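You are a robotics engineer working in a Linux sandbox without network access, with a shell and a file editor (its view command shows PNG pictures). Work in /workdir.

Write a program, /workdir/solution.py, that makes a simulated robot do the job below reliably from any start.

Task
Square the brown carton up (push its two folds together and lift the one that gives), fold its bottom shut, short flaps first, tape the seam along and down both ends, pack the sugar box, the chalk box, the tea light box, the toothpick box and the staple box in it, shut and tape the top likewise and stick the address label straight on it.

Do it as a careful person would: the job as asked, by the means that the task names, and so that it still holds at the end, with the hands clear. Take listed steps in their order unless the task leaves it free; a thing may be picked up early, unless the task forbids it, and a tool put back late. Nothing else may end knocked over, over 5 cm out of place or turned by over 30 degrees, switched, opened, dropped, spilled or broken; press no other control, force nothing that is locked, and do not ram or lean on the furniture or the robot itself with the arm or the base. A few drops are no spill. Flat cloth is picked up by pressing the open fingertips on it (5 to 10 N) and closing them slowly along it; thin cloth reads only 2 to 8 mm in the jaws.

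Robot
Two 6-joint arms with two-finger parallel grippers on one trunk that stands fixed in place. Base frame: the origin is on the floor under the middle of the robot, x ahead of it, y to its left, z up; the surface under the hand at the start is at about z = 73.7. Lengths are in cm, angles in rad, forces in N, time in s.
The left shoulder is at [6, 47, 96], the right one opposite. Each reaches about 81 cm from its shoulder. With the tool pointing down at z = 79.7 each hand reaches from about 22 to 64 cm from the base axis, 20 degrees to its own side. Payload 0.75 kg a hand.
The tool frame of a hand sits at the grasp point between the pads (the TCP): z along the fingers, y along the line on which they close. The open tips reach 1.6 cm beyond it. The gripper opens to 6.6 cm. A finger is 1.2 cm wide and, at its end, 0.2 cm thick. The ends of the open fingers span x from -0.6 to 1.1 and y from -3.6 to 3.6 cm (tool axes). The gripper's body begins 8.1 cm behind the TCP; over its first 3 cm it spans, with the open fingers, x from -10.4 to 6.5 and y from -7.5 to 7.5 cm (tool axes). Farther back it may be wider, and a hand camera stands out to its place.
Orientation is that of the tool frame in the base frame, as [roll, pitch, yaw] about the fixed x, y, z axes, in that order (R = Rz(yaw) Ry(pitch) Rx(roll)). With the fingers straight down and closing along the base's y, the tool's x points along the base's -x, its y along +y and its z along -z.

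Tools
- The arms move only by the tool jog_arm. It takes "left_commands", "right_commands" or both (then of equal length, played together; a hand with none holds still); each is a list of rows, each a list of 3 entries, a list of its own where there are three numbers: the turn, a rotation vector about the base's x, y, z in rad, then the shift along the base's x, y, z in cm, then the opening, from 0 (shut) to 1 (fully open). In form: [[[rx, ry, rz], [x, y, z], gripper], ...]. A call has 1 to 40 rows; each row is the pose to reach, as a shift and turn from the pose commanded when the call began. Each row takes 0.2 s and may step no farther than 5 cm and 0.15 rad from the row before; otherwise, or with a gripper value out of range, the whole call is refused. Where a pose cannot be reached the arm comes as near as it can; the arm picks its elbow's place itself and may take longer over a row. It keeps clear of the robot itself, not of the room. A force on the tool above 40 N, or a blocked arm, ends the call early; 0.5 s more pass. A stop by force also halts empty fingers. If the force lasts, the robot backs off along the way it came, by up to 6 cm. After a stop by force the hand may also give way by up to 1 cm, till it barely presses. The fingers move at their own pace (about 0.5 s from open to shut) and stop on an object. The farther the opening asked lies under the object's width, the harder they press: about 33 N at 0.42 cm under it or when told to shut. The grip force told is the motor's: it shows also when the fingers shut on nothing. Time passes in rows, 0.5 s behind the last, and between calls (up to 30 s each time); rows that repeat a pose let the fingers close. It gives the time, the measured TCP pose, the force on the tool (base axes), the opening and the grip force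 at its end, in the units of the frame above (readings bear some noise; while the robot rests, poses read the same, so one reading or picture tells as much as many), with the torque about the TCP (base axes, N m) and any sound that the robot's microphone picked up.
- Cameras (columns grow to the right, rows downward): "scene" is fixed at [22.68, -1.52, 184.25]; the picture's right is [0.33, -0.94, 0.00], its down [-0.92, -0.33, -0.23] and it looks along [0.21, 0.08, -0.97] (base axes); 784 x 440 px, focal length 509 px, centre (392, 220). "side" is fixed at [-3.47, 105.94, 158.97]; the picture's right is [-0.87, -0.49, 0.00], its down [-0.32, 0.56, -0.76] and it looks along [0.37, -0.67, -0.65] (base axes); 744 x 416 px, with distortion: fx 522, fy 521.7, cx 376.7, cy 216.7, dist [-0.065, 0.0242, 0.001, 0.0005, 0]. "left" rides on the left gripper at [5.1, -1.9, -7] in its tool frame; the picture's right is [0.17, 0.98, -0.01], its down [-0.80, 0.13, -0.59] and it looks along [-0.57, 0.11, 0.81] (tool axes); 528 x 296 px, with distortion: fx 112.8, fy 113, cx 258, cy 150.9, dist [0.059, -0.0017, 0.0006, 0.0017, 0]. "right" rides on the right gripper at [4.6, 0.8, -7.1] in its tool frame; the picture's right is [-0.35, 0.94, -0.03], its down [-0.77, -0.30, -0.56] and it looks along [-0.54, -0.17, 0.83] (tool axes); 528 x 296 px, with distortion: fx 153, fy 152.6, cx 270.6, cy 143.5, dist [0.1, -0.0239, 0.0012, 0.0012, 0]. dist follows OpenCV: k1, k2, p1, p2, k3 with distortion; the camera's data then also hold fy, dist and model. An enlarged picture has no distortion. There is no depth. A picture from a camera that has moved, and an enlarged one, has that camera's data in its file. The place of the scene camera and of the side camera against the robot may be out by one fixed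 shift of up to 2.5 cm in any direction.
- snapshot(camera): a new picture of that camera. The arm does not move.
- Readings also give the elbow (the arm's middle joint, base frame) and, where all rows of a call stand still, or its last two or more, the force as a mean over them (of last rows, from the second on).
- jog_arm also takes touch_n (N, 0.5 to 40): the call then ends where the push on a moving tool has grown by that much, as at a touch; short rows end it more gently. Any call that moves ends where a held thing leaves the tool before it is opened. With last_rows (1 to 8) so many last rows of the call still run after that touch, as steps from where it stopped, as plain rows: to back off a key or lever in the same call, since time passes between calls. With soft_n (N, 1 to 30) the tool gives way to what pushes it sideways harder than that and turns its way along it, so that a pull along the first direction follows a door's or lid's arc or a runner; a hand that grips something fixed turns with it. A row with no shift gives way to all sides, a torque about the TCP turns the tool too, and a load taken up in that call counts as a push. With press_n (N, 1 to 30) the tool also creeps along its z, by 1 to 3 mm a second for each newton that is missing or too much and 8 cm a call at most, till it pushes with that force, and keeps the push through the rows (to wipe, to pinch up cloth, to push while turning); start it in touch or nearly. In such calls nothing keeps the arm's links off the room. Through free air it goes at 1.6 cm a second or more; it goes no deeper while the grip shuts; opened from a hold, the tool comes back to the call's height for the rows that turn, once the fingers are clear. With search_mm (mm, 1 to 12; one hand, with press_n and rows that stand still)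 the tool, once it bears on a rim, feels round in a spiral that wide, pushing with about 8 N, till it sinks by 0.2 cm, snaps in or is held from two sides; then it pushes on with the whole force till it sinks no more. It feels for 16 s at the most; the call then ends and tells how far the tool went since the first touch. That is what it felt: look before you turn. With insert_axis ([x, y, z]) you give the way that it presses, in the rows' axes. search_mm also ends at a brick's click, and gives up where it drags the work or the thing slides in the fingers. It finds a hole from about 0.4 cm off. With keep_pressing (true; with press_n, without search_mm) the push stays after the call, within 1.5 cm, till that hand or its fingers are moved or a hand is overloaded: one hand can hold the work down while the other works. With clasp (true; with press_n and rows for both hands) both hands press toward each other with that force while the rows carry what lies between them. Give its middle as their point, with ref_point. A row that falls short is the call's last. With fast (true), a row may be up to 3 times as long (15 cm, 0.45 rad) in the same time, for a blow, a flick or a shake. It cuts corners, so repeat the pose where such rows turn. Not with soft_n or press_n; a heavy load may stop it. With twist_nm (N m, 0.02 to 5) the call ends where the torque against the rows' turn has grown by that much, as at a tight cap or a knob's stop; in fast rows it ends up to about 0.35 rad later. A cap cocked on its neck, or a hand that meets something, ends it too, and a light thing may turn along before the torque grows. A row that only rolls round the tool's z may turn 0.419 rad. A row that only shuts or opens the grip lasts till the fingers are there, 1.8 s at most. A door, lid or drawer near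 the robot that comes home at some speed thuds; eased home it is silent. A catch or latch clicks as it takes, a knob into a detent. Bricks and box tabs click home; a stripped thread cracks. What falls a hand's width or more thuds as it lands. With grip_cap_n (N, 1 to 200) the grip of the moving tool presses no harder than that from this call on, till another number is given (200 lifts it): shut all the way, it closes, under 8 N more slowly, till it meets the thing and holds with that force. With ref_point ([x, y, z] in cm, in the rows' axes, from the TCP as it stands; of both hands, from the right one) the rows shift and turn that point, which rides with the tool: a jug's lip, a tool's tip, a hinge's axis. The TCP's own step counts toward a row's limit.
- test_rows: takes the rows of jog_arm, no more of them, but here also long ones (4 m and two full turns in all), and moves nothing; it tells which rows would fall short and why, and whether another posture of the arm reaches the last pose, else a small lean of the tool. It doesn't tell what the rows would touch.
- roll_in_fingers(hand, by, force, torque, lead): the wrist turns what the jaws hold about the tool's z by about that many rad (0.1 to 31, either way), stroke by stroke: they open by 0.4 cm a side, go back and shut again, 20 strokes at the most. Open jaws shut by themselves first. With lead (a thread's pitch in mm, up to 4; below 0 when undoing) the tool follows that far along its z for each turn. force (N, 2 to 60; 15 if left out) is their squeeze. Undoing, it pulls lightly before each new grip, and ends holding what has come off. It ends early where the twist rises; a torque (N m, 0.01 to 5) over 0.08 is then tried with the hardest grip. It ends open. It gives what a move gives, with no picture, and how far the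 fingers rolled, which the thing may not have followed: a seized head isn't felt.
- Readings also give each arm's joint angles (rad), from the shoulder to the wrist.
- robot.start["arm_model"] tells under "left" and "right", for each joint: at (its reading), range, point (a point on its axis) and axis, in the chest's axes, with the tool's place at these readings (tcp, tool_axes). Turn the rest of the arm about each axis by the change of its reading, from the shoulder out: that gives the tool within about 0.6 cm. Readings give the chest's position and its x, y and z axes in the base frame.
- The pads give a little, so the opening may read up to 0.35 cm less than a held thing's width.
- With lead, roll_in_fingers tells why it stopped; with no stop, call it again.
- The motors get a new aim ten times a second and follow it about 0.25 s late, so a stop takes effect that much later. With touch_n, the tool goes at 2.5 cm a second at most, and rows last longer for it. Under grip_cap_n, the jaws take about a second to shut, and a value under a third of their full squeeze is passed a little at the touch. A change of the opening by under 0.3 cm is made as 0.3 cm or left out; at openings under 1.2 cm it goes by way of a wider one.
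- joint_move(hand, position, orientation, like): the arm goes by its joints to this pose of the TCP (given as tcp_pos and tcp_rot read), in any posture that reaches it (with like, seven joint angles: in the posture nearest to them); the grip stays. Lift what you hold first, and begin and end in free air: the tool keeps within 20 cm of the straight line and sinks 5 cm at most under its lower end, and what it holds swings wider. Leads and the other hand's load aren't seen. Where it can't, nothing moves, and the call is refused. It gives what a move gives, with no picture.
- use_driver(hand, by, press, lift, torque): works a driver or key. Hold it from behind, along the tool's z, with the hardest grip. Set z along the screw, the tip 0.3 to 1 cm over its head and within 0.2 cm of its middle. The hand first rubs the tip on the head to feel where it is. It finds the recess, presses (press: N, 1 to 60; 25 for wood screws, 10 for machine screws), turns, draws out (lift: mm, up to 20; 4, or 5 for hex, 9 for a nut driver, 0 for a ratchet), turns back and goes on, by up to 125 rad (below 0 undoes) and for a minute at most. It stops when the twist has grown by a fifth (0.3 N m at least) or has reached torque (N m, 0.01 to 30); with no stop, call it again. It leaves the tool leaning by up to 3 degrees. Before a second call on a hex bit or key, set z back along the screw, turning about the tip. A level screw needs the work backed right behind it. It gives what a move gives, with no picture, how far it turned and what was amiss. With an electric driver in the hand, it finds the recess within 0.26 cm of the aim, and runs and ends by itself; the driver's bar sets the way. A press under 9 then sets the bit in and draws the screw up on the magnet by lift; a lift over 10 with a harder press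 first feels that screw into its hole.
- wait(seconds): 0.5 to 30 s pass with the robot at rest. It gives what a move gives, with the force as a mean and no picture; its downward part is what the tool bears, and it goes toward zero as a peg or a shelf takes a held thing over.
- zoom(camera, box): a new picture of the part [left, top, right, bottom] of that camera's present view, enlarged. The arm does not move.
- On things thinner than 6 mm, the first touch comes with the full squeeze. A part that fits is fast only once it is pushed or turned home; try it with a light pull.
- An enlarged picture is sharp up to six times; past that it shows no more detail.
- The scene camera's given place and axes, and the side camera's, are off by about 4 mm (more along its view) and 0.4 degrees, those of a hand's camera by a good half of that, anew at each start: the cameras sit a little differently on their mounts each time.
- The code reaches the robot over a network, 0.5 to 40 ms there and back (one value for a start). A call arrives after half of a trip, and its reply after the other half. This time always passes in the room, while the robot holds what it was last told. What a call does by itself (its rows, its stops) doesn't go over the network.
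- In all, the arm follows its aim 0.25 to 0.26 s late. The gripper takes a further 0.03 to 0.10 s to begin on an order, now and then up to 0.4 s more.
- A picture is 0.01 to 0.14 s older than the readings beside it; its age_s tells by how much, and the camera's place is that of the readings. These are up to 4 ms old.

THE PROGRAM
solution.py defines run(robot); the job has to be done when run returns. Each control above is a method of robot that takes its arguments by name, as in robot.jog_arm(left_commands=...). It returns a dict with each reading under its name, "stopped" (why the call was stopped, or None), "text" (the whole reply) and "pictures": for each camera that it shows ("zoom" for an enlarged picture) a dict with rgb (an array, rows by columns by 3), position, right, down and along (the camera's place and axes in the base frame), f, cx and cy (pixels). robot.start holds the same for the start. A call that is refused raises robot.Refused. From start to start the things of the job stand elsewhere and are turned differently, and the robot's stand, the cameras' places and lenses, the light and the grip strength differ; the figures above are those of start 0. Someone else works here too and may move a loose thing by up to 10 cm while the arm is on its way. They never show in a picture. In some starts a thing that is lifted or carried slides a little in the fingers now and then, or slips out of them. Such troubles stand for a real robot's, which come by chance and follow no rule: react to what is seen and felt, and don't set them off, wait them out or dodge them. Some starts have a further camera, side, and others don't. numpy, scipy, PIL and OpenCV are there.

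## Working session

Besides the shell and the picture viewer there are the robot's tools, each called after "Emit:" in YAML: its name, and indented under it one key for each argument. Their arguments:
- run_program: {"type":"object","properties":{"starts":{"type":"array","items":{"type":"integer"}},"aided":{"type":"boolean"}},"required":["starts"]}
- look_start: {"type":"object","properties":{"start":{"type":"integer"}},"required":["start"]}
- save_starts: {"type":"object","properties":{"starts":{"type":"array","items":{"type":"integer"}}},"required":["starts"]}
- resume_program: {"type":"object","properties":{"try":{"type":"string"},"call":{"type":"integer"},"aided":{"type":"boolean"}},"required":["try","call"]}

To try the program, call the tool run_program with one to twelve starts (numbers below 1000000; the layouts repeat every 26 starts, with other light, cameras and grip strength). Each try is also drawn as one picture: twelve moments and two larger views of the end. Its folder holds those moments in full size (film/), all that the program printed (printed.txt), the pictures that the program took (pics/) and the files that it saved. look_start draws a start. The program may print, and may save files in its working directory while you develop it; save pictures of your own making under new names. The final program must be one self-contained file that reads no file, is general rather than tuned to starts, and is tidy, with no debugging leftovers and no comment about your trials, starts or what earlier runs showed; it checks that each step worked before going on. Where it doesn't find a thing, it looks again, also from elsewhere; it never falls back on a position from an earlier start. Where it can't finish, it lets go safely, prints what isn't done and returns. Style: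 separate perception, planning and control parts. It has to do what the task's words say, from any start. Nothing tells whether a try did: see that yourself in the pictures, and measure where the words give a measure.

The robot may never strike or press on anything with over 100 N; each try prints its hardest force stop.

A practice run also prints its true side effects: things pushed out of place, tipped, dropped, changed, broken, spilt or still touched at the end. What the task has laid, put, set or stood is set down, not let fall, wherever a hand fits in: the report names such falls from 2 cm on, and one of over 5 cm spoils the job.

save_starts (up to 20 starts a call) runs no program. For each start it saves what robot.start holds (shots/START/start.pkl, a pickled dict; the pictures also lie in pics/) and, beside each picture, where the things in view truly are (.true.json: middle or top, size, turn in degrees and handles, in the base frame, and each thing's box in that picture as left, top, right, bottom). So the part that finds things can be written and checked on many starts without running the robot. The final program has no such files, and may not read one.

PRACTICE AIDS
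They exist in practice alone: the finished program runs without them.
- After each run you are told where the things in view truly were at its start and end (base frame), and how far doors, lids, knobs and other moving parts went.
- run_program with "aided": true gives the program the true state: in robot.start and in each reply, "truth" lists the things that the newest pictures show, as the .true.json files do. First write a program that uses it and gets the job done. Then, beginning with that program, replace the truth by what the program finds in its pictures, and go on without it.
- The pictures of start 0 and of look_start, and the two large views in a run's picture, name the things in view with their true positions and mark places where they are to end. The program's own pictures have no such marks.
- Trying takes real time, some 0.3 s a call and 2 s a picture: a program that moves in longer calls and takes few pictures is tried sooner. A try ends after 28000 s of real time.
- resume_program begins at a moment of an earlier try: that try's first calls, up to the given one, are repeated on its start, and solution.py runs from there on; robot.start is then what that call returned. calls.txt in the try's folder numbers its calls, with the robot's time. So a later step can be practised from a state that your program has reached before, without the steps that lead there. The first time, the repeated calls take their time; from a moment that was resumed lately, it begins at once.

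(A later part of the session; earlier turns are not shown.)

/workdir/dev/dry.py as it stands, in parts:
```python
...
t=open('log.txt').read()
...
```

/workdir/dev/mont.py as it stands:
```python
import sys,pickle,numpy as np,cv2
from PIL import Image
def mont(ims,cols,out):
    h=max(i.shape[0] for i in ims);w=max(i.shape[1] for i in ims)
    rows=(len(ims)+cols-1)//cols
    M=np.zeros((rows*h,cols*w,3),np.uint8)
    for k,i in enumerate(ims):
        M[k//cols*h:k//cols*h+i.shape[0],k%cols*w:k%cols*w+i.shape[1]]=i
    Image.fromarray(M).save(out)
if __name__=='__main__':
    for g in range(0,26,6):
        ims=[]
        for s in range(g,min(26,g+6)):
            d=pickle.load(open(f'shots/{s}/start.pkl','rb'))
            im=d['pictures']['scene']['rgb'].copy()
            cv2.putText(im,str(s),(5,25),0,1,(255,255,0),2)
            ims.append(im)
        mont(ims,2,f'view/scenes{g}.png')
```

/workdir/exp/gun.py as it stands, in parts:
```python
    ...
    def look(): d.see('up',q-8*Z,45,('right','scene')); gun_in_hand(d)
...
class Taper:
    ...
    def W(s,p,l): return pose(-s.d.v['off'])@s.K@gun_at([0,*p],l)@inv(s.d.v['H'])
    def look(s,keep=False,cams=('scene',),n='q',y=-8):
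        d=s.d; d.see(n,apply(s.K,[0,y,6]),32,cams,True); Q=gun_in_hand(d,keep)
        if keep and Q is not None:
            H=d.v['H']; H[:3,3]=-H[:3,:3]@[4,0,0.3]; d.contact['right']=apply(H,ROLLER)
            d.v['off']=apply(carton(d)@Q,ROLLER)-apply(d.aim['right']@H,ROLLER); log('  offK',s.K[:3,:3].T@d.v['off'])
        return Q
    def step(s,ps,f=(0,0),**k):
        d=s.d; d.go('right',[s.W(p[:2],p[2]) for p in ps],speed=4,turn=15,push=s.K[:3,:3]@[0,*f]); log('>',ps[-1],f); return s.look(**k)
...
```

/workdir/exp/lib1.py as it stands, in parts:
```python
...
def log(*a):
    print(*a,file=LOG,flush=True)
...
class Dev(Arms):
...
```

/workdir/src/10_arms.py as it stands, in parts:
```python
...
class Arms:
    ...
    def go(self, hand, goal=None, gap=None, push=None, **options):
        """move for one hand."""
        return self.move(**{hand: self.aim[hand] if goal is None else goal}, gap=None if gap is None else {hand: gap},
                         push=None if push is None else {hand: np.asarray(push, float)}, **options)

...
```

```bash
cd /workdir && cat src/00_head.py src/10_arms.py exp/lib1.py && cat dev/x.sh dev/t.sh dev/l.sh
```

```text
import numpy as np
import cv2
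from scipy import ndimage, optimize
from scipy.spatial.transform import Rotation

X, Y, Z = np.eye(3)
HANDS = ("left", "right")


def unit(v):
    v = np.asarray(v, float)
    return v / np.linalg.norm(v, axis=-1, keepdims=True)


def rot(axis, degrees):
    return Rotation.from_rotvec(unit(axis) * np.radians(degrees)).as_matrix()


def rotvec(R):
    return Rotation.from_matrix(R[:3, :3]).as_rotvec()


def pose(p=(0, 0, 0), R=np.eye(3)):
    T = np.eye(4)
    T[:3, :3], T[:3, 3] = R, p
    return T


def inv(T):
    return pose(-T[:3, :3].T @ T[:3, 3], T[:3, :3].T)


def apply(T, points):
    return np.asarray(points, float) @ T[:3, :3].T + T[:3, 3]


def blend(A, B, s):
    turn = Rotation.from_rotvec(s * rotvec(B[:3, :3] @ A[:3, :3].T)).as_matrix()
    return pose(A[:3, 3] + s * (B[:3, 3] - A[:3, 3]), turn @ A[:3, :3])


def tool_axes(fingers, bracket):
    """Tool orientation from the way the fingers point and the side on which the camera bracket stands out."""
    z = unit(fingers)
    x = -unit(np.asarray(bracket, float) - z * np.dot(z, bracket))
    return np.column_stack([x, np.cross(z, x), z])


SHOULDER = {"left": np.array([6.0, 47.0, 96.0]), "right": np.array([6.0, -47.0, 96.0])}
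MIRROR = {"left": np.array([-1, 1, 1, -1, 1, -1]), "right": np.ones(6)}
UPPER_ARM, FOREARM, HAND_LENGTH = np.array([5.955, 0.0, 30.0]), 30.0, 19.97
JOINT_LOW = np.array([-3.054, -1.815, 0.035, -3.054, -1.832, -3.054])
JOINT_HIGH = np.array([3.054, 1.221, 3.106, 3.054, 2.199, 3.054])
FLANGE = np.array([[0.0, 0, 1], [0, 1, 0], [-1, 0, 0]])


def rx(a):
    return np.array([[1, 0, 0], [0, np.cos(a), -np.sin(a)], [0, np.sin(a), np.cos(a)]])


def ry(a):
    return np.array([[np.cos(a), 0, np.sin(a)], [0, 1, 0], [-np.sin(a), 0, np.cos(a)]])


def rz(a):
    return np.array([[np.cos(a), -np.sin(a), 0], [np.sin(a), np.cos(a), 0], [0, 0, 1]])


def forward(hand, q):
    """Tool pose, elbow and wrist for six joint angles (signs as on the right arm)."""
    elbow = SHOULDER[hand] + rz(q[0]) @ ry(q[1]) @ UPPER_ARM
    R = rz(q[0]) @ ry(q[1] + q[2] - np.pi / 2)
    wrist = elbow + R[:, 0] * FOREARM
    R = R @ rx(q[3]) @ ry(q[4]) @ rx(q[5])
    return pose(wrist + R[:, 0] * HAND_LENGTH, R @ FLANGE), elbow, wrist


def inverse(hand, T, near=None):
    """Elbow-up joint angles for a tool pose, nearest to a posture; None where it is too far."""
    d = T[:3, 3] - T[:3, 2] * HAND_LENGTH - SHOULDER[hand]
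    span, upper = np.linalg.norm(d), np.linalg.norm(UPPER_ARM)
    if not 5 < span < upper + FOREARM:
        return None
    rise = np.arctan2(d[2], np.hypot(d[0], d[1]))
    at_shoulder = np.arccos((upper ** 2 + span ** 2 - FOREARM ** 2) / (2 * upper * span))
    at_wrist = np.arccos((FOREARM ** 2 + span ** 2 - upper ** 2) / (2 * FOREARM * span))
    q0, q1 = np.arctan2(d[1], d[0]), np.arctan2(UPPER_ARM[2], UPPER_ARM[0]) - rise - at_shoulder
    pitch = at_wrist - rise
    W = (rz(q0) @ ry(pitch)).T @ T[:3, :3] @ FLANGE.T
    q3, q4, q5 = np.arctan2(W[1, 0], -W[2, 0]), np.arccos(np.clip(W[0, 0], -1, 1)), np.arctan2(W[0, 1], W[0, 2])
    q = np.array([q0, q1, pitch - q1 + np.pi / 2, q3, q4, q5])
    if near is None:
        return q
    both = np.array([q, q * [1, 1, 1, 1, -1, 1] + [0, 0, 0, np.pi, 0, np.pi]])
    both = near + (both - near + np.pi) % (2 * np.pi) - np.pi
    return both[np.argmin(np.abs(both - near).sum(axis=1))]


def posture_margin(hand, poses, q):
    """The least room, in rad, that the joints keep from their limits and from a straight wrist along a path."""
    least = np.inf
    for T in poses:
        q = inverse(hand, T, q)
        if q is None:
            return -1.0
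        least = min(least, np.min(q - JOINT_LOW), np.min(JOINT_HIGH - q), abs(q[4]) - 0.1, q[2] - 0.35)
    return least


def best_posture(hand, poses):
    """Of the two wrist postures at a path's start, the margin and joints of the one that follows it better."""
    q = inverse(hand, poses[0])
    if q is None:
        return -1.0, None
    flipped = (q * [1, 1, 1, 1, -1, 1] + [0, 0, 0, np.pi, 0, np.pi] + np.pi) % (2 * np.pi) - np.pi
    return max(((posture_margin(hand, poses, start), start) for start in (q, flipped)), key=lambda found: found[0])


class Halt(Exception):
    """A step has failed."""


TIP = np.array([0.25, 0.0, 1.6])
FULL_OPENING = 6.6
JOINT_STIFFNESS = np.array([72.0, 360.0, 400.0, 100.0, 150.0, 60.0])  # N m / rad
JOINT_SAG = np.array([0.0, 2.75, 1.9, 10.0, 2.5, 15.0]) * 1e-3  # rad / N m of the arm's own weight
JOINT_DRAG = np.array([2.5, 1.5, 2.0, 2.5, 3.0, 2.0]) * 1e-3  # rad
JOINT_DRAG_UNDER_LOAD = np.array([0.0, 1.6, 1.6, 0.0, 0.0, 0.0]) * 1e-3  # rad / N m


def at(point, R, held=TIP):
    """Tool pose that puts a point of the tool, by default the fingertips, at a place."""
    return pose(np.asarray(point, float) - R @ held, R)


def joint_offsets(hand, q, push, contact, burden):
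    """How far each joint's command has to lead to bear the arm, a burden and a push, and its friction band."""
    T, elbow, wrist = forward(hand, q)
    shoulder, forearm = SHOULDER[hand], rz(q[0]) @ ry(q[1] + q[2] - np.pi / 2)
    axes = np.array([Z, forearm[:, 1], forearm[:, 1], forearm[:, 0], (forearm @ rx(q[3]))[:, 1], T[:3, 2]])
    pivots = np.array([shoulder, shoulder, elbow, wrist, wrist, wrist])

    def torques(point, force, last=5):
        return np.sum(np.cross(point - pivots, force) * axes, axis=1) / 100 * (np.arange(6) <= last)

    own = (torques((shoulder + elbow) / 2, 7.8 * Z, 1) + torques((elbow + wrist) / 2, 6.9 * Z, 2)
           + torques(apply(T, [-1, 0, -12]), 9.8 * Z))
    extra = torques(apply(T, contact), push) + torques(apply(T, burden[1]), burden[0] * Z)
    return JOINT_SAG * own + extra / JOINT_STIFFNESS, JOINT_DRAG + JOINT_DRAG_UNDER_LOAD * np.abs(own + extra)


class Arms:
    """Moves the hands to absolute poses, allowing for the sag, friction and softness of the joints."""

    def __init__(self, robot):
        self.robot, self.reading = robot, robot.start
        self.aim, self.sent, self.drag, self.push = {}, {}, {}, {}
        self.trim = {hand: np.zeros(6) for hand in HANDS}
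        self.burden = {hand: (0.0, TIP) for hand in HANDS}
        self.contact = {hand: TIP for hand in HANDS}
        self.gap = {hand: FULL_OPENING for hand in HANDS}
        for hand in HANDS:
            self.restart(hand, self.pose(hand))

    def restart(self, hand, T):
        self.aim[hand], self.sent[hand] = T.copy(), T.copy()
        self.drag[hand], self.push[hand] = np.zeros(6), np.zeros(3)

    def call(self, control, **arguments):
        self.reading = getattr(self.robot, control)(**arguments)

    def pose(self, hand):
        return pose(self.reading[hand + "_tcp_pos"], Rotation.from_euler("xyz", self.reading[hand + "_tcp_rot"]).as_matrix())

    def tip(self, hand):
        return apply(self.pose(hand), TIP)

    def joints(self, hand):
        return np.delete(self.reading[hand + "_joint angles"], 2) * MIRROR[hand]

    def opening(self, hand):
        return self.reading[hand + "_opening"]

    def swing(self, hand, T, then=()):
        """Goes by the joints, through free air, into the posture that best suits the poses to come."""
        q = best_posture(hand, [T, *then])[1]
        if q is None:
            raise Halt(f"the {hand} hand cannot reach {T[:3, 3].round()}")
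        self.call("joint_move", hand=hand, position=T[:3, 3].tolist(),
                  orientation=Rotation.from_matrix(T[:3, :3]).as_euler("xyz").tolist(),
                  like=np.insert(q * MIRROR[hand], 2, 0).tolist())
        self.restart(hand, T)
        self.trim[hand] = np.zeros(6)

    def commands(self, hand, path, pushes):
        """The poses to command so that the hand follows a path and pushes with the given forces."""
        poses, before = [], inverse(hand, self.aim[hand], self.joints(hand))
        for T, push in zip(path, pushes):
            q = inverse(hand, T, before)
            if q is None:
                raise Halt(f"the {hand} hand cannot reach {T[:3, 3].round()}")
            lead, band = joint_offsets(hand, q, push, self.contact[hand], self.burden[hand])
            self.drag[hand] = np.clip(self.drag[hand] + 2 * (q - before), -band, band)
            poses.append(forward(hand, q + lead + self.drag[hand] + self.trim[hand])[0])
            before = q
        return poses

    def move(self, left=None, right=None, gap=None, push=None, speed=15.0, turn=32.0, hold=0, **options):
        """Moves the hands together through a pose or a list of poses each. True if the robot stopped the call.

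        gap gives new finger openings in cm, push the forces that the fingertips build up on the way, both by hand.
        """
        gap, push = gap or {}, push or {}
        goals = {hand: [T] if isinstance(T, np.ndarray) else list(T) for hand, T in zip(HANDS, (left, right)) if T is not None}
        legs = max(map(len, goals.values()), default=1)
        for hand in (*gap, *push):
            goals.setdefault(hand, [self.aim[hand]] * legs)
        self.gap.update(gap)
        ramp = max([np.linalg.norm(push[hand] - self.push[hand]) / 3 for hand in push], default=0) / legs
        paths = {hand: [self.aim[hand]] for hand in goals}
        for leg in range(legs):
            ends = {hand: (paths[hand][-1], goals[hand][leg]) for hand in goals}
            rows = int(np.ceil(max(1, ramp, *(travel_time(A, B, speed, turn) / 0.2 - 1e-6 for A, B in ends.values()))))
            for hand, (A, B) in ends.items():
                paths[hand] += [blend(A, B, (row + 1) / rows) for row in range(rows)]
        plans = {}
        for hand, path in paths.items():
            pushes = list(np.linspace(self.push[hand], push.get(hand, self.push[hand]), len(path)))
            plans[hand] = (path[1:] + path[-1:] * hold, pushes[1:] + pushes[-1:] * hold)
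        return self.play(plans, options)

    def play(self, plans, options):
        for first in range(0, max(len(path) for path, _ in plans.values()), 40):
            rows = {}
            for hand, (path, pushes) in plans.items():
                path, pushes, origin = path[first:first + 40], pushes[first:first + 40], self.sent[hand]
                poses = self.commands(hand, path, pushes)
                rows[hand + "_commands"] = [[rotvec(T[:3, :3] @ origin[:3, :3].T).tolist(), (T[:3, 3] - origin[:3, 3]).tolist(),
                                             float(np.clip(self.gap[hand] / FULL_OPENING, 0, 1))] for T in poses]
                self.aim[hand], self.sent[hand], self.push[hand] = path[-1], poses[-1], pushes[-1]
            self.call("jog_arm", **rows, **options)
            short = "out of reach" in self.reading["text"]
            if self.reading["stopped"] or short:
                for hand in plans:
                    self.restart(hand, self.pose(hand))
                if short:
                    raise Halt("an arm fell short of its pose")
                return True
        return False

    def go(self, hand, goal=None, gap=None, push=None, **options):
        """move for one hand."""
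        return self.move(**{hand: self.aim[hand] if goal is None else goal}, gap=None if gap is None else {hand: gap},
                         push=None if push is None else {hand: np.asarray(push, float)}, **options)

    def shift(self, hand, by, **options):
        return self.go(hand, pose(by) @ self.aim[hand], **options)

    def settle(self, *hands, within=0.2, tries=3):
        """Corrects the commands of hands in free air till they read what is aimed at."""
        for _ in range(tries):
            off = [hand for hand in hands if np.linalg.norm(self.tip(hand) - apply(self.aim[hand], TIP)) > within]
            if not off:
                return
            for hand in off:
                q = self.joints(hand)
                error = inverse(hand, self.aim[hand], q) - inverse(hand, self.pose(hand), q)
                self.trim[hand] = self.trim[hand] + 0.8 * error
            self.move(**{hand: self.aim[hand] for hand in off})


def travel_time(A, B, speed, turn):
    return max(np.linalg.norm(B[:3, 3] - A[:3, 3]) / speed, np.degrees(np.linalg.norm(rotvec(B[:3, :3] @ A[:3, :3].T))) / turn)

import pickle, os
from PIL import Image
np.set_printoptions(precision=2, suppress=True, linewidth=160)
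LOG=open('log.txt','a')
def log(*a):
    print(*a,file=LOG,flush=True)
FAKE=os.getcwd()=='/tmp/dry'
SIDE={'left':1,'right':-1}
class Dev(Arms):
    def __init__(s,robot,ck=None):
        s.robot=robot; s.contact={h:TIP for h in HANDS}; s.n=0; s.truth={}
        if ck:
            import glob
            s.__dict__.update(pickle.load(open(glob.glob('/workdir/runs/%s*/**/ck_%d.pkl'%ck,recursive=True)[0],'rb')))
        else:
            Arms.__init__(s,robot); s.note(robot.start)
            s.cams={k:{a:b for a,b in v.items() if a!='rgb'}|{'shape':v['rgb'].shape} for k,v in robot.start['pictures'].items()}
            s.t0=dict(s.truth); s.k=0; s.v={}
    def ck(s,name=None):
        d={k:v for k,v in s.__dict__.items() if k!='robot'}
        d['reading']={k:v for k,v in s.reading.items() if k!='pictures'}
        os.makedirs('ck',exist_ok=True); pickle.dump(d,open('ck/ck_%d.pkl'%s.n,'wb'))
        if name: log('CK',name,s.n)
    def move(s,*a,**k):
        r=Arms.move(s,*a,**k); s.ck(); return r
    def note(s,r):
        s.fresh={t['name']:t for t in r.get('truth',[])}
        s.truth.update(s.fresh)
    def raw(s,name,**k):
        r=getattr(s.robot,name)(**k); s.n+=1; s.note(r); return r
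    def call(s,name,**k):
        r=s.reading=s.raw(name,**k)
        hs=[h for h in HANDS if h+'_commands' in k]
        pickle.dump(dict(n=s.n,hs=hs,aim=dict(s.aim),sent=dict(s.sent),push=dict(s.push),drag=dict(s.drag),trim=dict(s.trim),r={a:b for a,b in r.items() if a not in('pictures','truth')}),open('calls.pkl','ab'))
        for h in hs:
            log('#%d'%s.n,h[0],s.tip(h).round(1),'e',s.tip(h)-apply(s.aim[h],TIP),'%.1f'%np.degrees(np.linalg.norm(rotvec(s.pose(h)[:3,:3]@s.aim[h][:3,:3].T))),'F',np.round(r[h+'_force']).astype(int),'o',r[h+'_opening'])
        ex=[l for l in r['text'].split('\n') if not l.startswith(('clock','left_','right_','chest','left joints','right joints','stops so far','stopped in'))]
        if ex or r['stopped']: log('   ',(r['stopped'] or '')[:90],ex)
    def see(s,name,p=None,size=40,cams=('scene','side'),quiet=False):
        for c in cams:
            if c not in s.cams: continue
            if p is None or c in HANDS: r=s.raw('snapshot',camera=c); pic=r['pictures'][c]
            else:
                C=s.cams[c]; d=np.asarray(p)-C['position']; z=d@C['along']
                u,v=C['cx']+C['f']*d@C['right']/z,C['cy']+C['f']*d@C['down']/z; h=C['f']*size/z/2
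                H,W=C['shape'][:2]
                r=s.raw('zoom',camera=c,box=[int(max(0,u-h)),int(max(0,v-h)),int(min(W,u+h)),int(min(H,v+h))]); pic=r['pictures']['zoom']
            s.k+=1; im=pic['rgb']
            pickle.dump((pic,{k:v for k,v in s.reading.items() if k!='pictures'},s.fresh),open('v%03d_%s_%s.pkl'%(s.k,name,c),'wb'))
            if p is not None and c not in HANDS: m=(im.shape[1]-520)//2; im=im[:,m:m+520]
            Image.fromarray(im).save('v%03d_%s_%s.png'%(s.k,name,c))
        quiet or s.state(name); s.ck()
    def state(s,name=''):
        c=s.fresh.get('brown carton'); i=s.fresh.get('brown carton inside')
        log('  ==',name,' '.join('%s=%s'%(''.join(w[0] for w in k.split()),v) for k,v in sorted(s.angles().items()) if abs(v)>0.4),(c['centre'],c['yaw'],c['tilt']) if c else '',('in',i['top'],i['yaw']) if i and not c else '')
    def angles(s):
        return {n.replace('brown carton ','').replace(' flap',''):t['now'] for n,t in s.fresh.items() if 'now' in t}
def flat_frame(d):
    i=d.truth['brown carton inside'];a=np.radians(i['yaw']);u=np.array([np.cos(a),np.sin(a),0]);v=np.cross(Z,u)
    c=np.array(i['top'])+4.45*v+7.5*u; c[2]=[t for k,t in d.t0.items() if k.endswith('box')][0]['foot_top_z'][0]
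    return pose(c,np.column_stack([v,-u,Z]))

def run(robot):
    import traceback
    try: main(robot)
    except Exception: log(traceback.format_exc()[-700:])
#!/bin/bash
# x.sh expfiles : build a dev solution.py and dry-run it
cd /workdir; cat src/00_head.py src/10_arms.py exp/lib1.py "$@" > solution.py; python3 dev/dry.py
#!/bin/bash
/workdir/dev/l.sh 200 | sed -E 's/^#([0-9]+) r.* F (\[[^]]*\]).*/@\1 \2/; /^#/d; s/gun \[[^]]*\] //' | tr -d '\n' | sed 's/@/\n/g; s/  */ /g'; echo
#!/bin/bash
cd /workdir; d=$(ls -d runs/* | tail -1); echo $d; cat $d/log.txt | cut -c1-${1:-260}
```

Emit:
resume_program:
  try: "053_start8"
  call: 127
  aided: true

```text
start 8: the program ran to its end; ended at 241 s after 25 calls; force stops 0; side effects: branch carton back bottom is still touched; tape gun is still touched; picture: runs/054_start8/film.png
truly, at the start (base frame, cm): brown carton middle [35.6, 12.9, 73.4], turned -95.0 degrees; sugar box middle [36.2, 35.0, 75.0], turned 71.0 degrees; brown carton inside top [31.1, 13.2, 81.0], turned -95.0 degrees; chalk box middle [64.1, 14.6, 74.3], turned -6.0 degrees; tea light box middle [54.4, 24.1, 74.9], turned -22.0 degrees; toothpick box middle [67.4, 27.3, 74.9], turned 80.0 degrees; staple box middle [48.9, 48.4, 74.5], turned 83.0 degrees; address label middle [35.0, -40.8, 80.7], turned -79.0 degrees; brown carton back bottom flap middle [25.5, -1.4, 74.3], turned to 0.0 degrees (shut 90.0, open 0.0); brown carton back wall middle [34.4, -2.1, 74.3], turned to 178.0 degrees (shut 90.0, open 0.0); brown carton front bottom flap middle [26.7, 13.6, 73.4], turned to 0.0 degrees (shut 90.0, open 0.0); brown carton back top flap middle [43.3, -2.8, 74.3], turned to 0.0 degrees (shut 90.0, open 0.0);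 brown carton left bottom flap middle [27.3, 16.5, 74.0], turned to 0.0 degrees (shut 90.0, open 0.0); brown carton left wall middle [35.8, 15.9, 74.0], turned to 2.0 degrees (shut 90.0, open 0.0); brown carton front top flap middle [44.4, 12.2, 73.4], turned to 0.0 degrees (shut 90.0, open 0.0); brown carton left top flap middle [44.3, 15.2, 74.0], turned to 0.0 degrees (shut 90.0, open 0.0)
truly, at the end (base frame, cm): brown carton middle [30.8, -3.1, 85.8], turned -43.0 degrees; sugar box middle [36.2, 35.0, 75.0], turned 71.0 degrees; brown carton inside top [36.0, 2.4, 90.3], turned -43.0 degrees; chalk box middle [64.1, 14.6, 74.3], turned -6.0 degrees; tea light box middle [54.4, 24.1, 74.9], turned -22.0 degrees; toothpick box middle [67.4, 27.3, 74.9], turned 80.0 degrees; staple box middle [48.9, 48.4, 74.5], turned 83.0 degrees; address label middle [35.0, -40.8, 80.7], turned -79.0 degrees; brown carton back bottom flap middle [39.0, 5.0, 90.9], turned to 90.3 degrees (shut 90.0, open 0.0); brown carton back wall middle [41.6, 7.8, 85.8], turned to 91.4 degrees (shut 90.0, open 0.0); red tape gun middle [26.8, 11.4, 109.0], turned -24.0 degrees; brown carton right bottom flap middle [41.2, -2.3, 90.5], turned to 90.0 degrees (shut 90.0, open 0.0); brown carton left bottom flap middle [31.1, 7.0, 90.5], turned to 90.0 degrees (shut 90.0, open 0.0); brown carton front bottom flap middle [33.4, -0.4, 90.9], turned to 90.2 degrees (shut 90.0, open 0.0); brown carton left wall middle [28.4, 9.7, 85.8], turned to 88.6 degrees (shut 90.0, open 0.0); brown carton back top flap middle [41.5, 7.7, 77.0], turned to 2.1 degrees (shut 90.0, open 0.0)
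truly, parts that move: brown carton back bottom flap turns from 90 (shut) to 0 (open) degrees: 0 at the start, 0 to 90.3 on the way, 90.3 at the end; brown carton back wall turns from 90 (shut) to 0 (open) degrees: 178 at the start, 91.4 to 178 on the way, 91.4 at the end; brown carton front bottom flap turns from 90 (shut) to 0 (open) degrees: 0 at the start, 0 to 90.3 on the way, 90.2 at the end; brown carton back top flap turns from 90 (shut) to 0 (open) degrees: 0 at the start, 0 to 2.5 on the way, 2.1 at the end; brown carton left bottom flap turns from 90 (shut) to 0 (open) degrees: 0 at the start, 0 to 90 on the way, 90 at the end; brown carton left wall turns from 90 (shut) to 0 (open) degrees: 2 at the start, 2 to 88.6 on the way, 88.6 at the end; brown carton front top flap turns from 90 (shut) to 0 (open) degrees: 0 at the start, 0 to 0 on the way, 0 at the end; brown carton left top flap turns from 90 (shut) to 0 (open) degrees: 0 at the start, 0 to 0 on the way, -0 at the end
```

```bash
cd /workdir && dev/t.sh; python3 dev/v.py c=3 s=0.8 g=0.7 'v*_t_side'; cat exp/fold.py exp/turn.py exp/sq.py exp/e14.py exp/e24.py exp/e25.py
```

```text
runs/054_start8 == bb=90.3 bw=91.4 fb=90.3 lb=90.0 lw=88.6 rb=90.0 ([30.7, -3.0, 85.8], -44.0, 90) == bb=90.3 bw=91.4 fb=90.3 lb=90.0 lw=88.6 rb=90.0 rw=88.6 ([30.7, -3.1, 85.8], -44.0, 90) 
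131 [ 0 -5 2] ['heard: rip, rip']> (4, 6.4, 14) (0, -6) rel 101 twist 0 rollerK [-0. 3.1 6.4] lean 14 side 1 yaw -2
133 [ 0 -5 2] ['heard: rip, rip']> (10.3, 6.4, 14) (0, -6) rel 101 twist 1 rollerK [0.1 9.5 6.4] lean 15 side 1 yaw -1CK end 134
135 [ 1 -8 -4]> (13.2, 4.5, 62) (0, 0) rel 102 twist 0 rollerK [-0.2 13.1 3.5] lean 60 side 4 yaw -1 offK [ 0.67 -1.1 -1.57]CK side 136
137 [ -2 20 -13]> (12, 4.5, 62) (-3, 0) rel 102 twist -4 rollerK [-0.1 11.8 1.2] lean 58 side 3 yaw 1
139 [ -1 17 -12]> (12, 4.5, 62) (-5, 0) rel 101 twist -7 rollerK [ 0.5 11.8 0.4] lean 54 side 3 yaw 1
141 [-1 1 -2]> (12, 1.5, 62) (-5, 0) rel 101 twist -7 rollerK [ 0.9 11.8 -0.5] lean 53 side 1 yaw 1CK down 142
143 [ 0 8 -7]> (13, 1.5, 50) (0, 0) rel 101 twist -7 rollerK [ 0.5 14.4 -0. ] lean 41 side 1 yaw 1
145 [-1 9 -8]> (13, 1.5, 40) (0, 0) rel 101 twist -8 rollerK [ 0.2 15. 0.4] lean 31 side -0 yaw 1
147 [ 0 9 -6]> (13, 1.5, 30) (0, 0) rel 101 twist -7 rollerK [ 0.4 15. 0.9] lean 22 side -0 yaw 1
149 [ 1 7 -7]> (13, 1.5, 20) (0, 0) rel 101 twist -8 rollerK [ 0.6 15.4 1.5] lean 11 side -1 yaw 2
151 [-1 2 -8]> (15, 8, 10) (0, 0) rel 101 twist -7 rollerK [ 0.5 17.2 8.7] lean 3 side -1 yaw 1
/workdir/runs/054_start8 5
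def carton(d):
    if FAKE: return pose([36.5,1,85.85],rot(Z,45))
    c=d.truth['brown carton']; R=rot(Z,c['yaw']+90)
    return pose(c['centre'],R)@pose([7.7,0,0])
def short_push(h,a,r=5.0,off=0.4):
    s=SIDE[h]; R=rot(Y,np.interp(a,[40,100],[-18,0]))@rot(X,-s*np.interp(a,[0,40,90,135],[12,20,20,6]))@tool_axes(-Z,[cs(35),s*sn(35),0])
    return at([0,s*(10.5-r*sn(a)+off*cs(a)),4.65+r*cs(a)+off*sn(a)],R)
def fold_short(d,K):
    P=lambda h,a,up=0:K@pose(up*Z)@short_push(h,a)
    d.move(**both(lambda h:[P(h,-20,4.5),P(h,-20)]),gap=both(lambda h:0),speed=8)
    for seq in ((0,20,40),(60,80,100),(120,135)):
        a=seq[-1]; d.move(**both(lambda h:[P(h,a) for a in seq]),push=both(lambda h:-3*(SIDE[h]*cs(a)*K[:3,1]+sn(a)*Z)),speed=8); d.state(a)
    d.raw('wait',seconds=4)
    d.move(**both(lambda h:[P(h,a) for a in (120,90)]),push=both(lambda h:0*Z),speed=8)
    d.move(**both(lambda h:[P(h,60),P(h,20,5)]),speed=8); d.state('back'); d.ck('short')
def far_grip(a,back=0,up=0):
    R=tool_axes([0,-cs(15),-sn(15)],-Z)
    return pose([7.5,0,5.05+up],rot(Y,-a))@at([0.2,7.8+back,5.8],R)
def near_push(a,r=5.6,off=0.2):
    le=np.interp(a,[10,65],[18,35])
    R=rot(Z,-45)@tool_axes([0,sn(le),-cs(le)],-Z); sg=-np.sign(R[0,1])
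    return at([-(7.5-r*sn(a)+off*cs(a)),8.5,5.05+r*cs(a)+off*sn(a)],R,[-0.6,3.3*sg,1.6])
def fold_long(d,K):
    G=lambda *a:K@far_grip(*a)
    S=lambda up:K@at([-0.8,0.95,3.3+up],rot(Y,np.interp(up,[3,8],[0,-15]))@rot(X,16)@tool_axes(-Z,X))
    d.shift('left',8*K[:3,1]); reach(d,'left',[G(0,8,4),G(0),G(20),G(40),G(60),G(80)])
    d.move([G(0,8,4),G(0,5)],[S(10),S(8)],gap={'right':6.6,'left':5})
    d.go('left',G(0),speed=6); d.go('left',gap=0,hold=3)
    d.go('right',S(0),speed=6); d.state('span')
    d.go('left',[G(a) for a in (15,30,45)],speed=5); d.state()
    d.move([G(45),G(68)],[S(4),S(10)],speed=6); d.go('left',G(80)); d.state(); d.ck('far')
    fold_near(d,K)
def fold_near(d,K0):
    K=carton(d)
    P=lambda a,up=0:K@pose(up*Z)@near_push(a)
    G=lambda *a:K0@far_grip(*a)
    reach(d,'right',[P(-18,5),P(90)])
    d.go('right',[P(-18,5),P(-18)])
    for seq in ((0,20),(40,55),(68,80)):
        a=seq[-1]; N=6; x=K[:3,0]
        d.move(right=[P(a) for a in seq],push={'right':N*(cs(a)*x-sn(a)*Z),'left':-N*cs(a)*x},speed=5)
        d.state(a)
    d.move(gap={'left':1.5},push={'right':-9*Z,'left':0*Z},hold=2); d.state()
    d.go('left',G(78,6),speed=5); d.state()
    d.go('right',[P(85),P(90,-0.4)],speed=3,push=-18*Z); d.state()
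    d.go('left',pose(8*Z+4*K[:3,0])@G(40,10)); d.raw('wait',seconds=12)
    d.go('right',[P(90,3),P(90,9)],speed=5,push=0*Z); d.see('rest',K[:3,3]+5*Z,40,('side',))
def hold_pose(up=0,y=7.5,le=45,az=-22): return at([0,y,5.25+up],rot(Z,az)@tool_axes([0,-sn(le),-cs(le)],-Z),[-0.6,0,1.6])
def hold_flaps(d,K):
    P=lambda up:K@hold_pose(up)
    reach(d,'left',[P(9),P(0)])
    d.go('left',P(9),gap=6.6); d.go('left',P(2),speed=5,push=-8*Z); d.state()
    d.go('left',P(-0.4),speed=3,push=-18*Z); d.state('held')
def side_hold(up=0): return at([5.8,-1,5.3+up],tool_axes([-sn(42),0,-cs(42)],-Z),[-0.6,0,1.6])
def flap_grip(h,pitch,splay=0,back=0,x=3):
    s=SIDE[h]; R=tool_axes([-sn(pitch),0,-cs(pitch)],X)
    return pose([0,s*10.5,4.65],rot(X,-s*splay))@at(np.array([x,s*0.2,4.8])-back*R[:,2],R)
def reach(d,h,path):
    m=posture_margin(h,[blend(d.aim[h],path[0],s) for s in np.linspace(0,1,12)]+path,d.joints(h)); log(h,'margin %.2f'%m,'%.2f'%best_posture(h,path)[0])
    if m<0.05: d.swing(h,path[0],path[1:])
def both(f): return {h:f(h) for h in HANDS}
def stand(d,C0,foot=12.65,pitch=38,splay=15):
    z=C0[2,3]; C1=pose([35,0,z]); C2=pose([36,0.5,z+foot],rot(Z,45))
    K=lambda ph,up:blend(C0,C1,ph/90)@pose([0,0,7.9*cs(ph)+foot*sn(ph)+up],rot(Y,ph-90))
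    turn=both(lambda h:[K(ph,2)@flap_grip(h,pitch,splay*ph/90) for ph in range(0,91,15)])
    d.move(**both(lambda h:pose(10*Z)@d.aim[h]))
    pre=both(lambda h:K(0,0)@flap_grip(h,pitch,0,7))
    out=both(lambda h:pose(C0[:3,1]*SIDE[h]*10+8*Z)@pre[h])
    for h in HANDS: reach(d,h,[out[h],pre[h]]+turn[h])
    d.move(**both(lambda h:[out[h],pre[h]]),gap=both(lambda h:4.5))
    d.move(**both(lambda h:K(0,0)@flap_grip(h,pitch)),speed=6); d.state()
    d.move(gap=both(lambda h:0),hold=4)
    d.move(**turn,speed=8)
    K1=K(90,0.5)
    d.move(**both(lambda h:K1@flap_grip(h,pitch,splay)),speed=3); d.state()
    d.move(gap=both(lambda h:3.5),hold=3)
    G=lambda h,up=0:pose(up*Z)@flap_grip(h,-15,5,x=1)
    d.move(**both(lambda h:K1@G(h)),speed=6); d.state()
    d.move(gap=both(lambda h:0),hold=4)
    d.move(**both(lambda h:[blend(K1,pose(0.5*Z)@C2,s)@G(h,u) for s,u in ((0,1.5),(.33,1.5),(.66,1.5),(1,1.5),(1,0.2))]),speed=8); d.state()
    d.move(gap=both(lambda h:3),hold=3)
    d.move(**both(lambda h:C2@G(h,4.5)),speed=6); d.state('stood')
cs=lambda th:np.cos(np.radians(th)); sn=lambda th:np.sin(np.radians(th))
OFF={'left':TIP,'right':TIP+[0,-3.3,0]}
def ctip(d,h): return apply(d.pose(h),OFF[h])
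def waist(d,h,cm):
    S=SHOULDER[h]; a=-SIDE[h]*cm/(d.tip(h)[0]-S[0])
    return pose(S,rz(a))@pose(-S)@d.aim[h]
def touch_folds(d,zr=0.85):
    F=d.v['F']=flat_frame(d); Fy=F[:3,1]
    H=lambda h,y,z:F@at([0 if h=='left' else 1.8,y,z],rot(X,-27 if h=='left' else 15)@tool_axes(-Z,X),OFF[h])
    for h in ('right','left'): d.swing(h,H(h,SIDE[h]*18.9,10))
    d.move(**{h:H(h,SIDE[h]*18.9,0.6) for h in HANDS},gap={'left':0},hold=1)
    z0={}
    for _ in range(8):
        todo=[h for h in HANDS if h not in z0]
        if not todo: break
        d.move(**{h:pose(-0.35*Z)@d.aim[h] for h in todo})
        for h in todo:
            if d.reading[h+'_force'][2]>7: z0[h]=ctip(d,h)[2]
    log('z0',{h:z-F[2,3] for h,z in z0.items()})
    want=z0['right']+zr
    d.move(H('left',18.9,z0['left']-F[2,3]-0.2),H('right',-18.9,want-F[2,3]-0.35),speed=2)
    for _ in range(10):
        e=want-ctip(d,'right')[2]
        if e<0.06: break
        d.shift('right',Z*max(0.1,0.7*e))
    d.drag['right']*=0
    d.go('right',waist(d,'right',2.6),speed=2)
    log('heights',{h:ctip(d,h)[2]-z0[h] for h in HANDS})
    d.v['A']={h:at(ctip(d,h),H(h,0,0)[:3,:3],OFF[h]) for h in HANDS}
def folds(d,th,be):
    F=d.v['F'];A=d.v['A'];Fy=F[:3,1];o={}
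    for h,(y,z) in (('left',(21*cs(be)-21,21*sn(be)-0.15)),('right',(15-15*cs(th-be),15*sn(th-be)-0.52))):
        t=np.clip(3.5*z-3,0,48) if h=='left' else be+np.clip(z-4,0,5)
        o[h]=at(apply(A[h],OFF[h])+Fy*y+Z*z,rot(F[:3,0],-SIDE[h]*t)@A[h][:3,:3],OFF[h])
    return o
def squeeze(d,ths,f,beta,speed=4):
    P=[folds(d,th,beta(th)) for th in ths]; u=unit(apply(P[-1]['right'],OFF['right'])-apply(P[-1]['left'],TIP))
    d.move(**{h:[p[h] for p in P] for h in HANDS},push={'left':u*f,'right':-u*f},speed=speed); d.state('%d'%ths[-1])
def run(robot):
    d=Dev(robot); touch_folds(d); d.ck('touch'); F=d.v['F']
    beta=lambda th:max(0,(th-25)*0.6)
    see=lambda n:d.see(n,apply(F,[0,0,12]),50,('side',))
    squeeze(d,[2],6,beta); squeeze(d,[6],18,beta); squeeze(d,[14,22],18,beta,3); squeeze(d,[30],4,beta)
    if d.truth['brown carton left wall']['now']<10: return
    squeeze(d,[40,50,60],2,beta); see('60')
    squeeze(d,[70,80,90],1,beta); see('90'); d.ck('90')
    squeeze(d,[100,110,120],1,beta); see('120'); d.ck('120')
    squeeze(d,[130,140,150],1,beta); see('150'); d.ck('150')
    beta=lambda th:15+(th-100)*1.2
    squeeze(d,[140,130,120],0.5,beta); see('120')
    squeeze(d,[110,100],0,beta); see('100')
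    d.move(**{h:pose(F[:3,1]*SIDE[h]*6)@d.aim[h] for h in HANDS},speed=3,hold=3); see('free'); d.ck('free')
def main(robot):
    d=Dev(robot,('021',29)); z=d.v['F'][2,3]
    c=d.truth['brown carton']
    stand(d,pose(c['centre'][:2]+[z],rot(Z,c['yaw']+90))@pose([0,-1.0,0])); d.ck('stood')
    fold_short(d,carton(d)); fold_long(d,carton(d)); d.ck('rest'); d.see('all',[40,-10,80],70,('scene',)); log(d.truth['red tape gun'])
def main(robot):
    d=Dev(robot,('043',69)); K=carton(d)
    pick_gun(d); d.ck('gun')
    hold_flaps(d,K)
    W=lambda *a:K@gun_at(*a)@inv(d.v['H'])
    d.go('right',[W([0,-20,3],5),W([0,-14,1],5)],speed=8); d.see('pre',K[:3,3]+[5,-5,10],45,('right','side','scene')); gun_in_hand(d); d.ck('pre')
    if FAKE:
        for p,l in (([0,-12,1],5),([0,-12,6.6],5),([0,-6,6.6],20)): d.go('right',W(p,l)); print(d.joints('right'))
```

View /workdir/view/a.png

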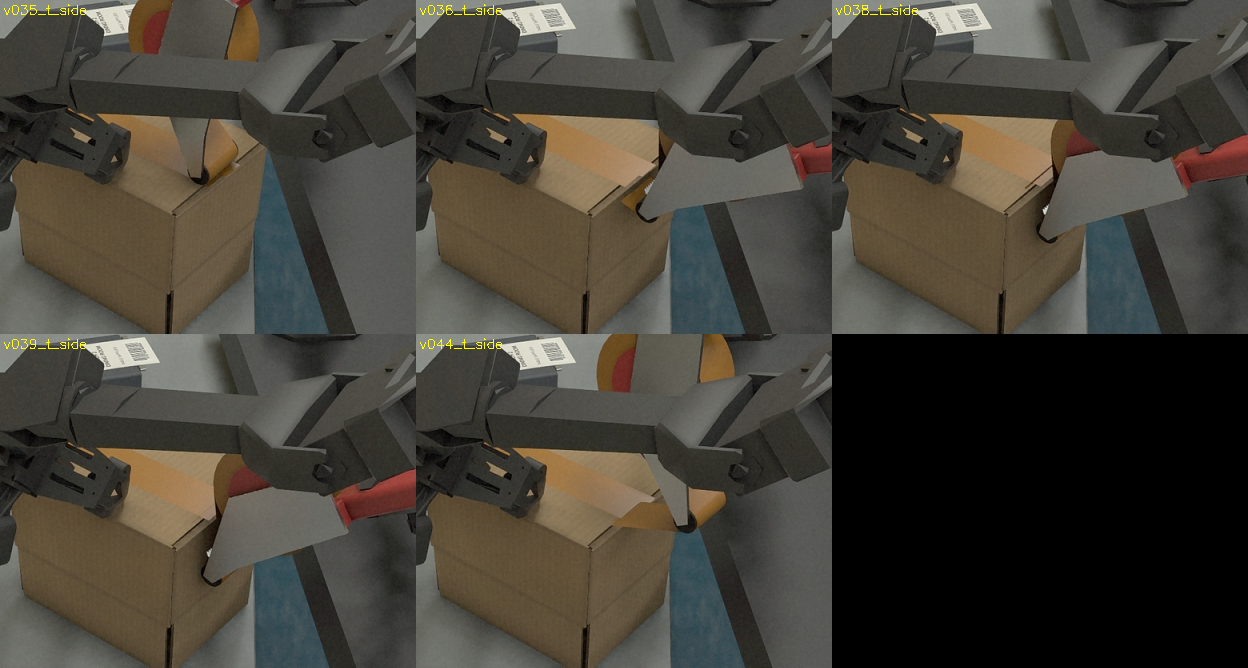

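```bash
cd /workdir && python3 -c "
from PIL import Image
import glob
d='runs/054_start8/'
ims=[Image.open(glob.glob(d+'**/'+n+'_t_side.png',recursive=True)[0]).crop((160,150,400,340)).resize((600,475),Image.BICUBIC) for n in ('v036','v044')]
o=Image.new('RGB',(1200,475))
for i,m in enumerate(ims): o.paste(m,(600*i,0))
o=o.point(lambda v:255*(v/255)**0.7); o.save('view/a.png')
"; grep -h -B3 -A3 snap runs/05[0-3]*/log.txt runs/04[89]*/log.txt | sed -E 's/gun \[[^]]*\] //' | grep -v '^#' | cut -c1-110 | head -50
```

```text
     ['heard: snap']
  == t bb=78.6 bw=91.6 fb=78.1 lb=89.2 lw=88.4 rb=89.3 ([31.6, -4.3, 85.8], -44.0, 90) 
left margin 0.04 0.04
```

View /workdir/view/a.png

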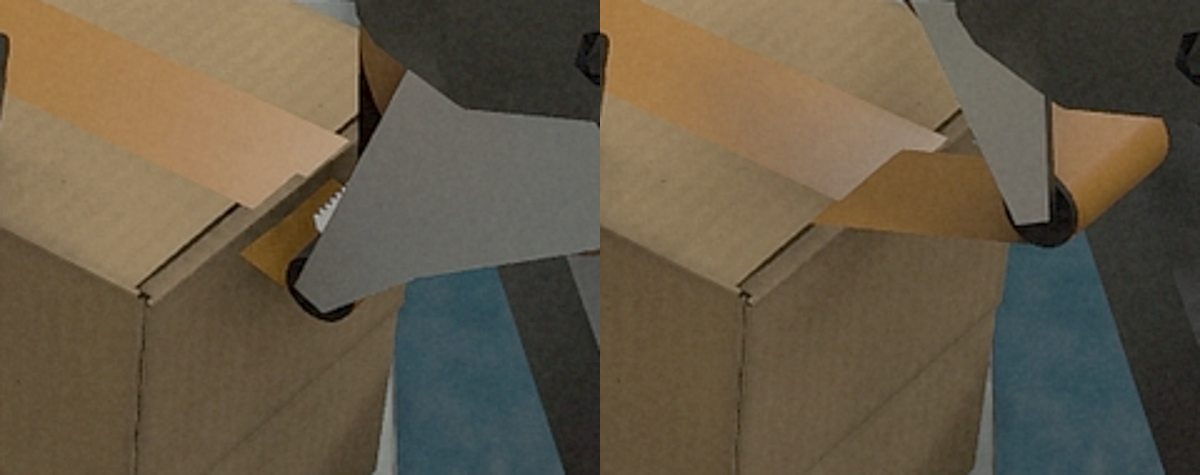

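```bash
cd /workdir && cat > exp/e27.py <<'E'
def main(robot):
    d=Dev(robot,('054',130)); t=Taper(d); K=t.K
    y0=-2; l0=14
    for l,f in ((14,1),(14,2.5),(0,5),(-12,5),(-22,5),(-30,5),(30,5),(42,4),(55,4)):
        log('\n@COND',l,f)
        t.step([(y0,8,l0),(-8,8,l),(-8,7.4,l)],keep=True)
        d.go('right',t.W((-8,6.4),l),speed=3,push=-f*Z)
        t.step([(-1,6.4,l)],(0,-f)); y0=-1; l0=l
    t.look(cams=('side',),n='t',y=0)
E
dev/x.sh exp/sq.py exp/turn.py exp/fold.py exp/gun.py exp/e27.py | tail -5; ls runs/054_start8/ck | head -30 | tr '\n' ' '
```

```text
DRY call 166 arms 3.2 finger roller 4 / 8
DRY call 169 arms 2.9 finger plate 2 / 9
DRY call 171 arms 3.1 finger roller 4 / 9
DRY call 174 arms 2.9 finger plate 2 / 9
DRY ok
ck_128.pkl ck_129.pkl ck_130.pkl ck_131.pkl ck_132.pkl ck_133.pkl ck_134.pkl ck_135.pkl ck_136.pkl ck_137.pkl ck_138.pkl ck_139.pkl ck_140.pkl ck_141.pkl ck_142.pkl ck_143.pkl ck_144.pkl ck_145.pkl ck_146.pkl ck_147.pkl ck_148.pkl ck_149.pkl ck_150.pkl ck_151.pkl ck_152.pkl 
```

Emit:
resume_program:
  try: "054_start8"
  call: 130
  aided: true

```text
start 8: the program ran to its end; ended at 281 s after 46 calls; force stops 0; side effects: branch carton back bottom is still touched; tape gun is still touched; picture: runs/055_start8/film.png
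truly, at the start (base frame, cm): brown carton middle [35.6, 12.9, 73.4], turned -95.0 degrees; sugar box middle [36.2, 35.0, 75.0], turned 71.0 degrees; brown carton inside top [31.1, 13.2, 81.0], turned -95.0 degrees; chalk box middle [64.1, 14.6, 74.3], turned -6.0 degrees; tea light box middle [54.4, 24.1, 74.9], turned -22.0 degrees; toothpick box middle [67.4, 27.3, 74.9], turned 80.0 degrees; staple box middle [48.9, 48.4, 74.5], turned 83.0 degrees; address label middle [35.0, -40.8, 80.7], turned -79.0 degrees; brown carton back bottom flap middle [25.5, -1.4, 74.3], turned to 0.0 degrees (shut 90.0, open 0.0); brown carton back wall middle [34.4, -2.1, 74.3], turned to 178.0 degrees (shut 90.0, open 0.0); brown carton front bottom flap middle [26.7, 13.6, 73.4], turned to 0.0 degrees (shut 90.0, open 0.0); brown carton back top flap middle [43.3, -2.8, 74.3], turned to 0.0 degrees (shut 90.0, open 0.0); brown carton left bottom flap middle [27.3, 16.5, 74.0], turned to 0.0 degrees (shut 90.0, open 0.0); brown carton left wall middle [35.8, 15.9, 74.0], turned to 2.0 degrees (shut 90.0, open 0.0); brown carton front top flap middle [44.4, 12.2, 73.4], turned to 0.0 degrees (shut 90.0, open 0.0); brown carton left top flap middle [44.3, 15.2, 74.0], turned to 0.0 degrees (shut 90.0, open 0.0)
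truly, at the end (base frame, cm): brown carton middle [30.7, -3.1, 85.8], turned -44.0 degrees; sugar box middle [36.2, 35.0, 75.0], turned 71.0 degrees; brown carton inside top [36.0, 2.5, 90.3], turned -44.0 degrees; chalk box middle [64.1, 14.6, 74.3], turned -6.0 degrees; tea light box middle [54.4, 24.1, 74.9], turned -22.0 degrees; toothpick box middle [67.4, 27.3, 74.9], turned 80.0 degrees; staple box middle [48.9, 48.4, 74.5], turned 83.0 degrees; address label middle [35.0, -40.8, 80.7], turned -79.0 degrees; brown carton back bottom flap middle [38.9, 5.0, 90.9], turned to 90.3 degrees (shut 90.0, open 0.0); brown carton back wall middle [41.6, 7.8, 85.8], turned to 91.5 degrees (shut 90.0, open 0.0); red tape gun middle [31.1, 7.8, 104.6], turned -45.0 degrees; brown carton right bottom flap middle [41.1, -2.3, 90.5], turned to 90.0 degrees (shut 90.0, open 0.0); brown carton left bottom flap middle [31.1, 7.0, 90.5], turned to 90.0 degrees (shut 90.0, open 0.0); brown carton front bottom flap middle [33.3, -0.3, 90.9], turned to 90.2 degrees (shut 90.0, open 0.0); brown carton left wall middle [28.4, 9.8, 85.8], turned to 88.5 degrees (shut 90.0, open 0.0); brown carton back top flap middle [41.4, 7.7, 77.0], turned to 2.3 degrees (shut 90.0, open 0.0)
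truly, parts that move: brown carton back bottom flap turns from 90 (shut) to 0 (open) degrees: 0 at the start, 0 to 90.3 on the way, 90.3 at the end; brown carton back wall turns from 90 (shut) to 0 (open) degrees: 178 at the start, 91.4 to 178 on the way, 91.5 at the end; brown carton front bottom flap turns from 90 (shut) to 0 (open) degrees: 0 at the start, 0 to 90.3 on the way, 90.2 at the end; brown carton back top flap turns from 90 (shut) to 0 (open) degrees: 0 at the start, 0 to 2.6 on the way, 2.3 at the end; brown carton left bottom flap turns from 90 (shut) to 0 (open) degrees: 0 at the start, 0 to 90 on the way, 90 at the end; brown carton left wall turns from 90 (shut) to 0 (open) degrees: 2 at the start, 2 to 88.6 on the way, 88.5 at the end; brown carton front top flap turns from 90 (shut) to 0 (open) degrees: 0 at the start, 0 to 0 on the way, 0 at the end; brown carton left top flap turns from 90 (shut) to 0 (open) degrees: 0 at the start, 0 to 0 on the way, -0 at the end
```

```bash
cd /workdir && dev/t.sh | sed -E 's/ side.*yaw -?[0-9]+//; s/rel [0-9]+ //; s/> \([^)]*\) \([^)]*\)//'; python3 dev/v.py c=1 s=1 g=0.7 'v*_t_side'
```

```text
runs/055_start8
COND 14 1
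131 [ 1 1 -3] twist -0 rollerK [-0.4 -8.2 7.3] lean 13 offK [-0.01 -1.33 -0.61]
133 [-1 -3 1] ['heard: snap, rip']
134 [-2 -5 -3] twist 0 rollerK [ 0.4 -1.1 6.4] lean 14
COND 14 2.5
136 [ 0 1 -3] twist 0 rollerK [ 0.2 -8. 7.4] lean 13 offK [ 0.05 -1.31 -0.61]
138 [0 0 2]
139 [-2 -5 -2] twist -0 rollerK [ 0.1 -1.1 6.4] lean 13
COND 0 5
141 [ 0 1 -2] twist -0 rollerK [ 0.3 -8. 7.8] lean -1 offK [ 0.08 -1.44 -0.2 ]
143 [1 0 2]
144 [-2 -5 2] ['heard: rip, rip'] twist -0 rollerK [ 0.4 -1. 6.4] lean -1
COND -12 5
146 [ 0 0 -2] twist 0 rollerK [ 0.2 -8.1 6.9] lean -12 offK [-0.13 -1.5 -0.71]
148 [-4 -4 1] ['heard: snap, rip']
149 [-3 -2 0] ['heard: rip'] twist -0 rollerK [-0.8 -0.8 6.4] lean -13
COND -22 5
151 [ 0 0 -2] twist -0 rollerK [ 0.1 -8. 7.6] lean -22 offK [-0.08 -1.61 -0.6 ]
153 [0 0 0] ['heard: rip']
154 [-1 -2 -2] ['heard: rip'] twist -2 rollerK [-0.3 -0.3 6.5] lean -25
COND -30 5
156 [ 0 1 -1] twist -0 rollerK [ 0. -8. 7.4] lean -29 offK [-0.1 -1.62 -0.57]
158 [ 0 -1 2] ['heard: snap, rip']
159 [ 3 3 -2] ['heard: rip'] twist -1 rollerK [-0.1 -0.6 6.5] lean -32
COND 30 5
161 [ 0 0 -2] ['heard: rip'] twist -1 rollerK [-0.5 -7.3 7.6] lean 28 offK [ 0.2 -1.18 -0.29]
163 [-1 0 3] ['heard: rip']
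164 [-1 -4 0] ['heard: rip'] twist -0 rollerK [-0.1 -2.1 6.4] lean 32
COND 42 4
166 [ 1 2 -1] ['heard: snap'] twist -0 rollerK [-0.2 -8.4 7. ] lean 42 offK [ 0.18 -1.33 -0.89]
168 [-1 -1 0]
169 [-1 -6 -2] twist -0 rollerK [ 0.2 -1.4 6.4] lean 42
COND 55 4
171 [ 1 2 -3] twist -0 rollerK [-0.2 -8. 7.4] lean 54 offK [ 0.11 -1.32 -0.95]
173 [0 1 0]
174 [-1 -5 -1] twist 0 rollerK [ 0.1 -1.3 6.4] lean 55
/workdir/runs/055_start8 1
```

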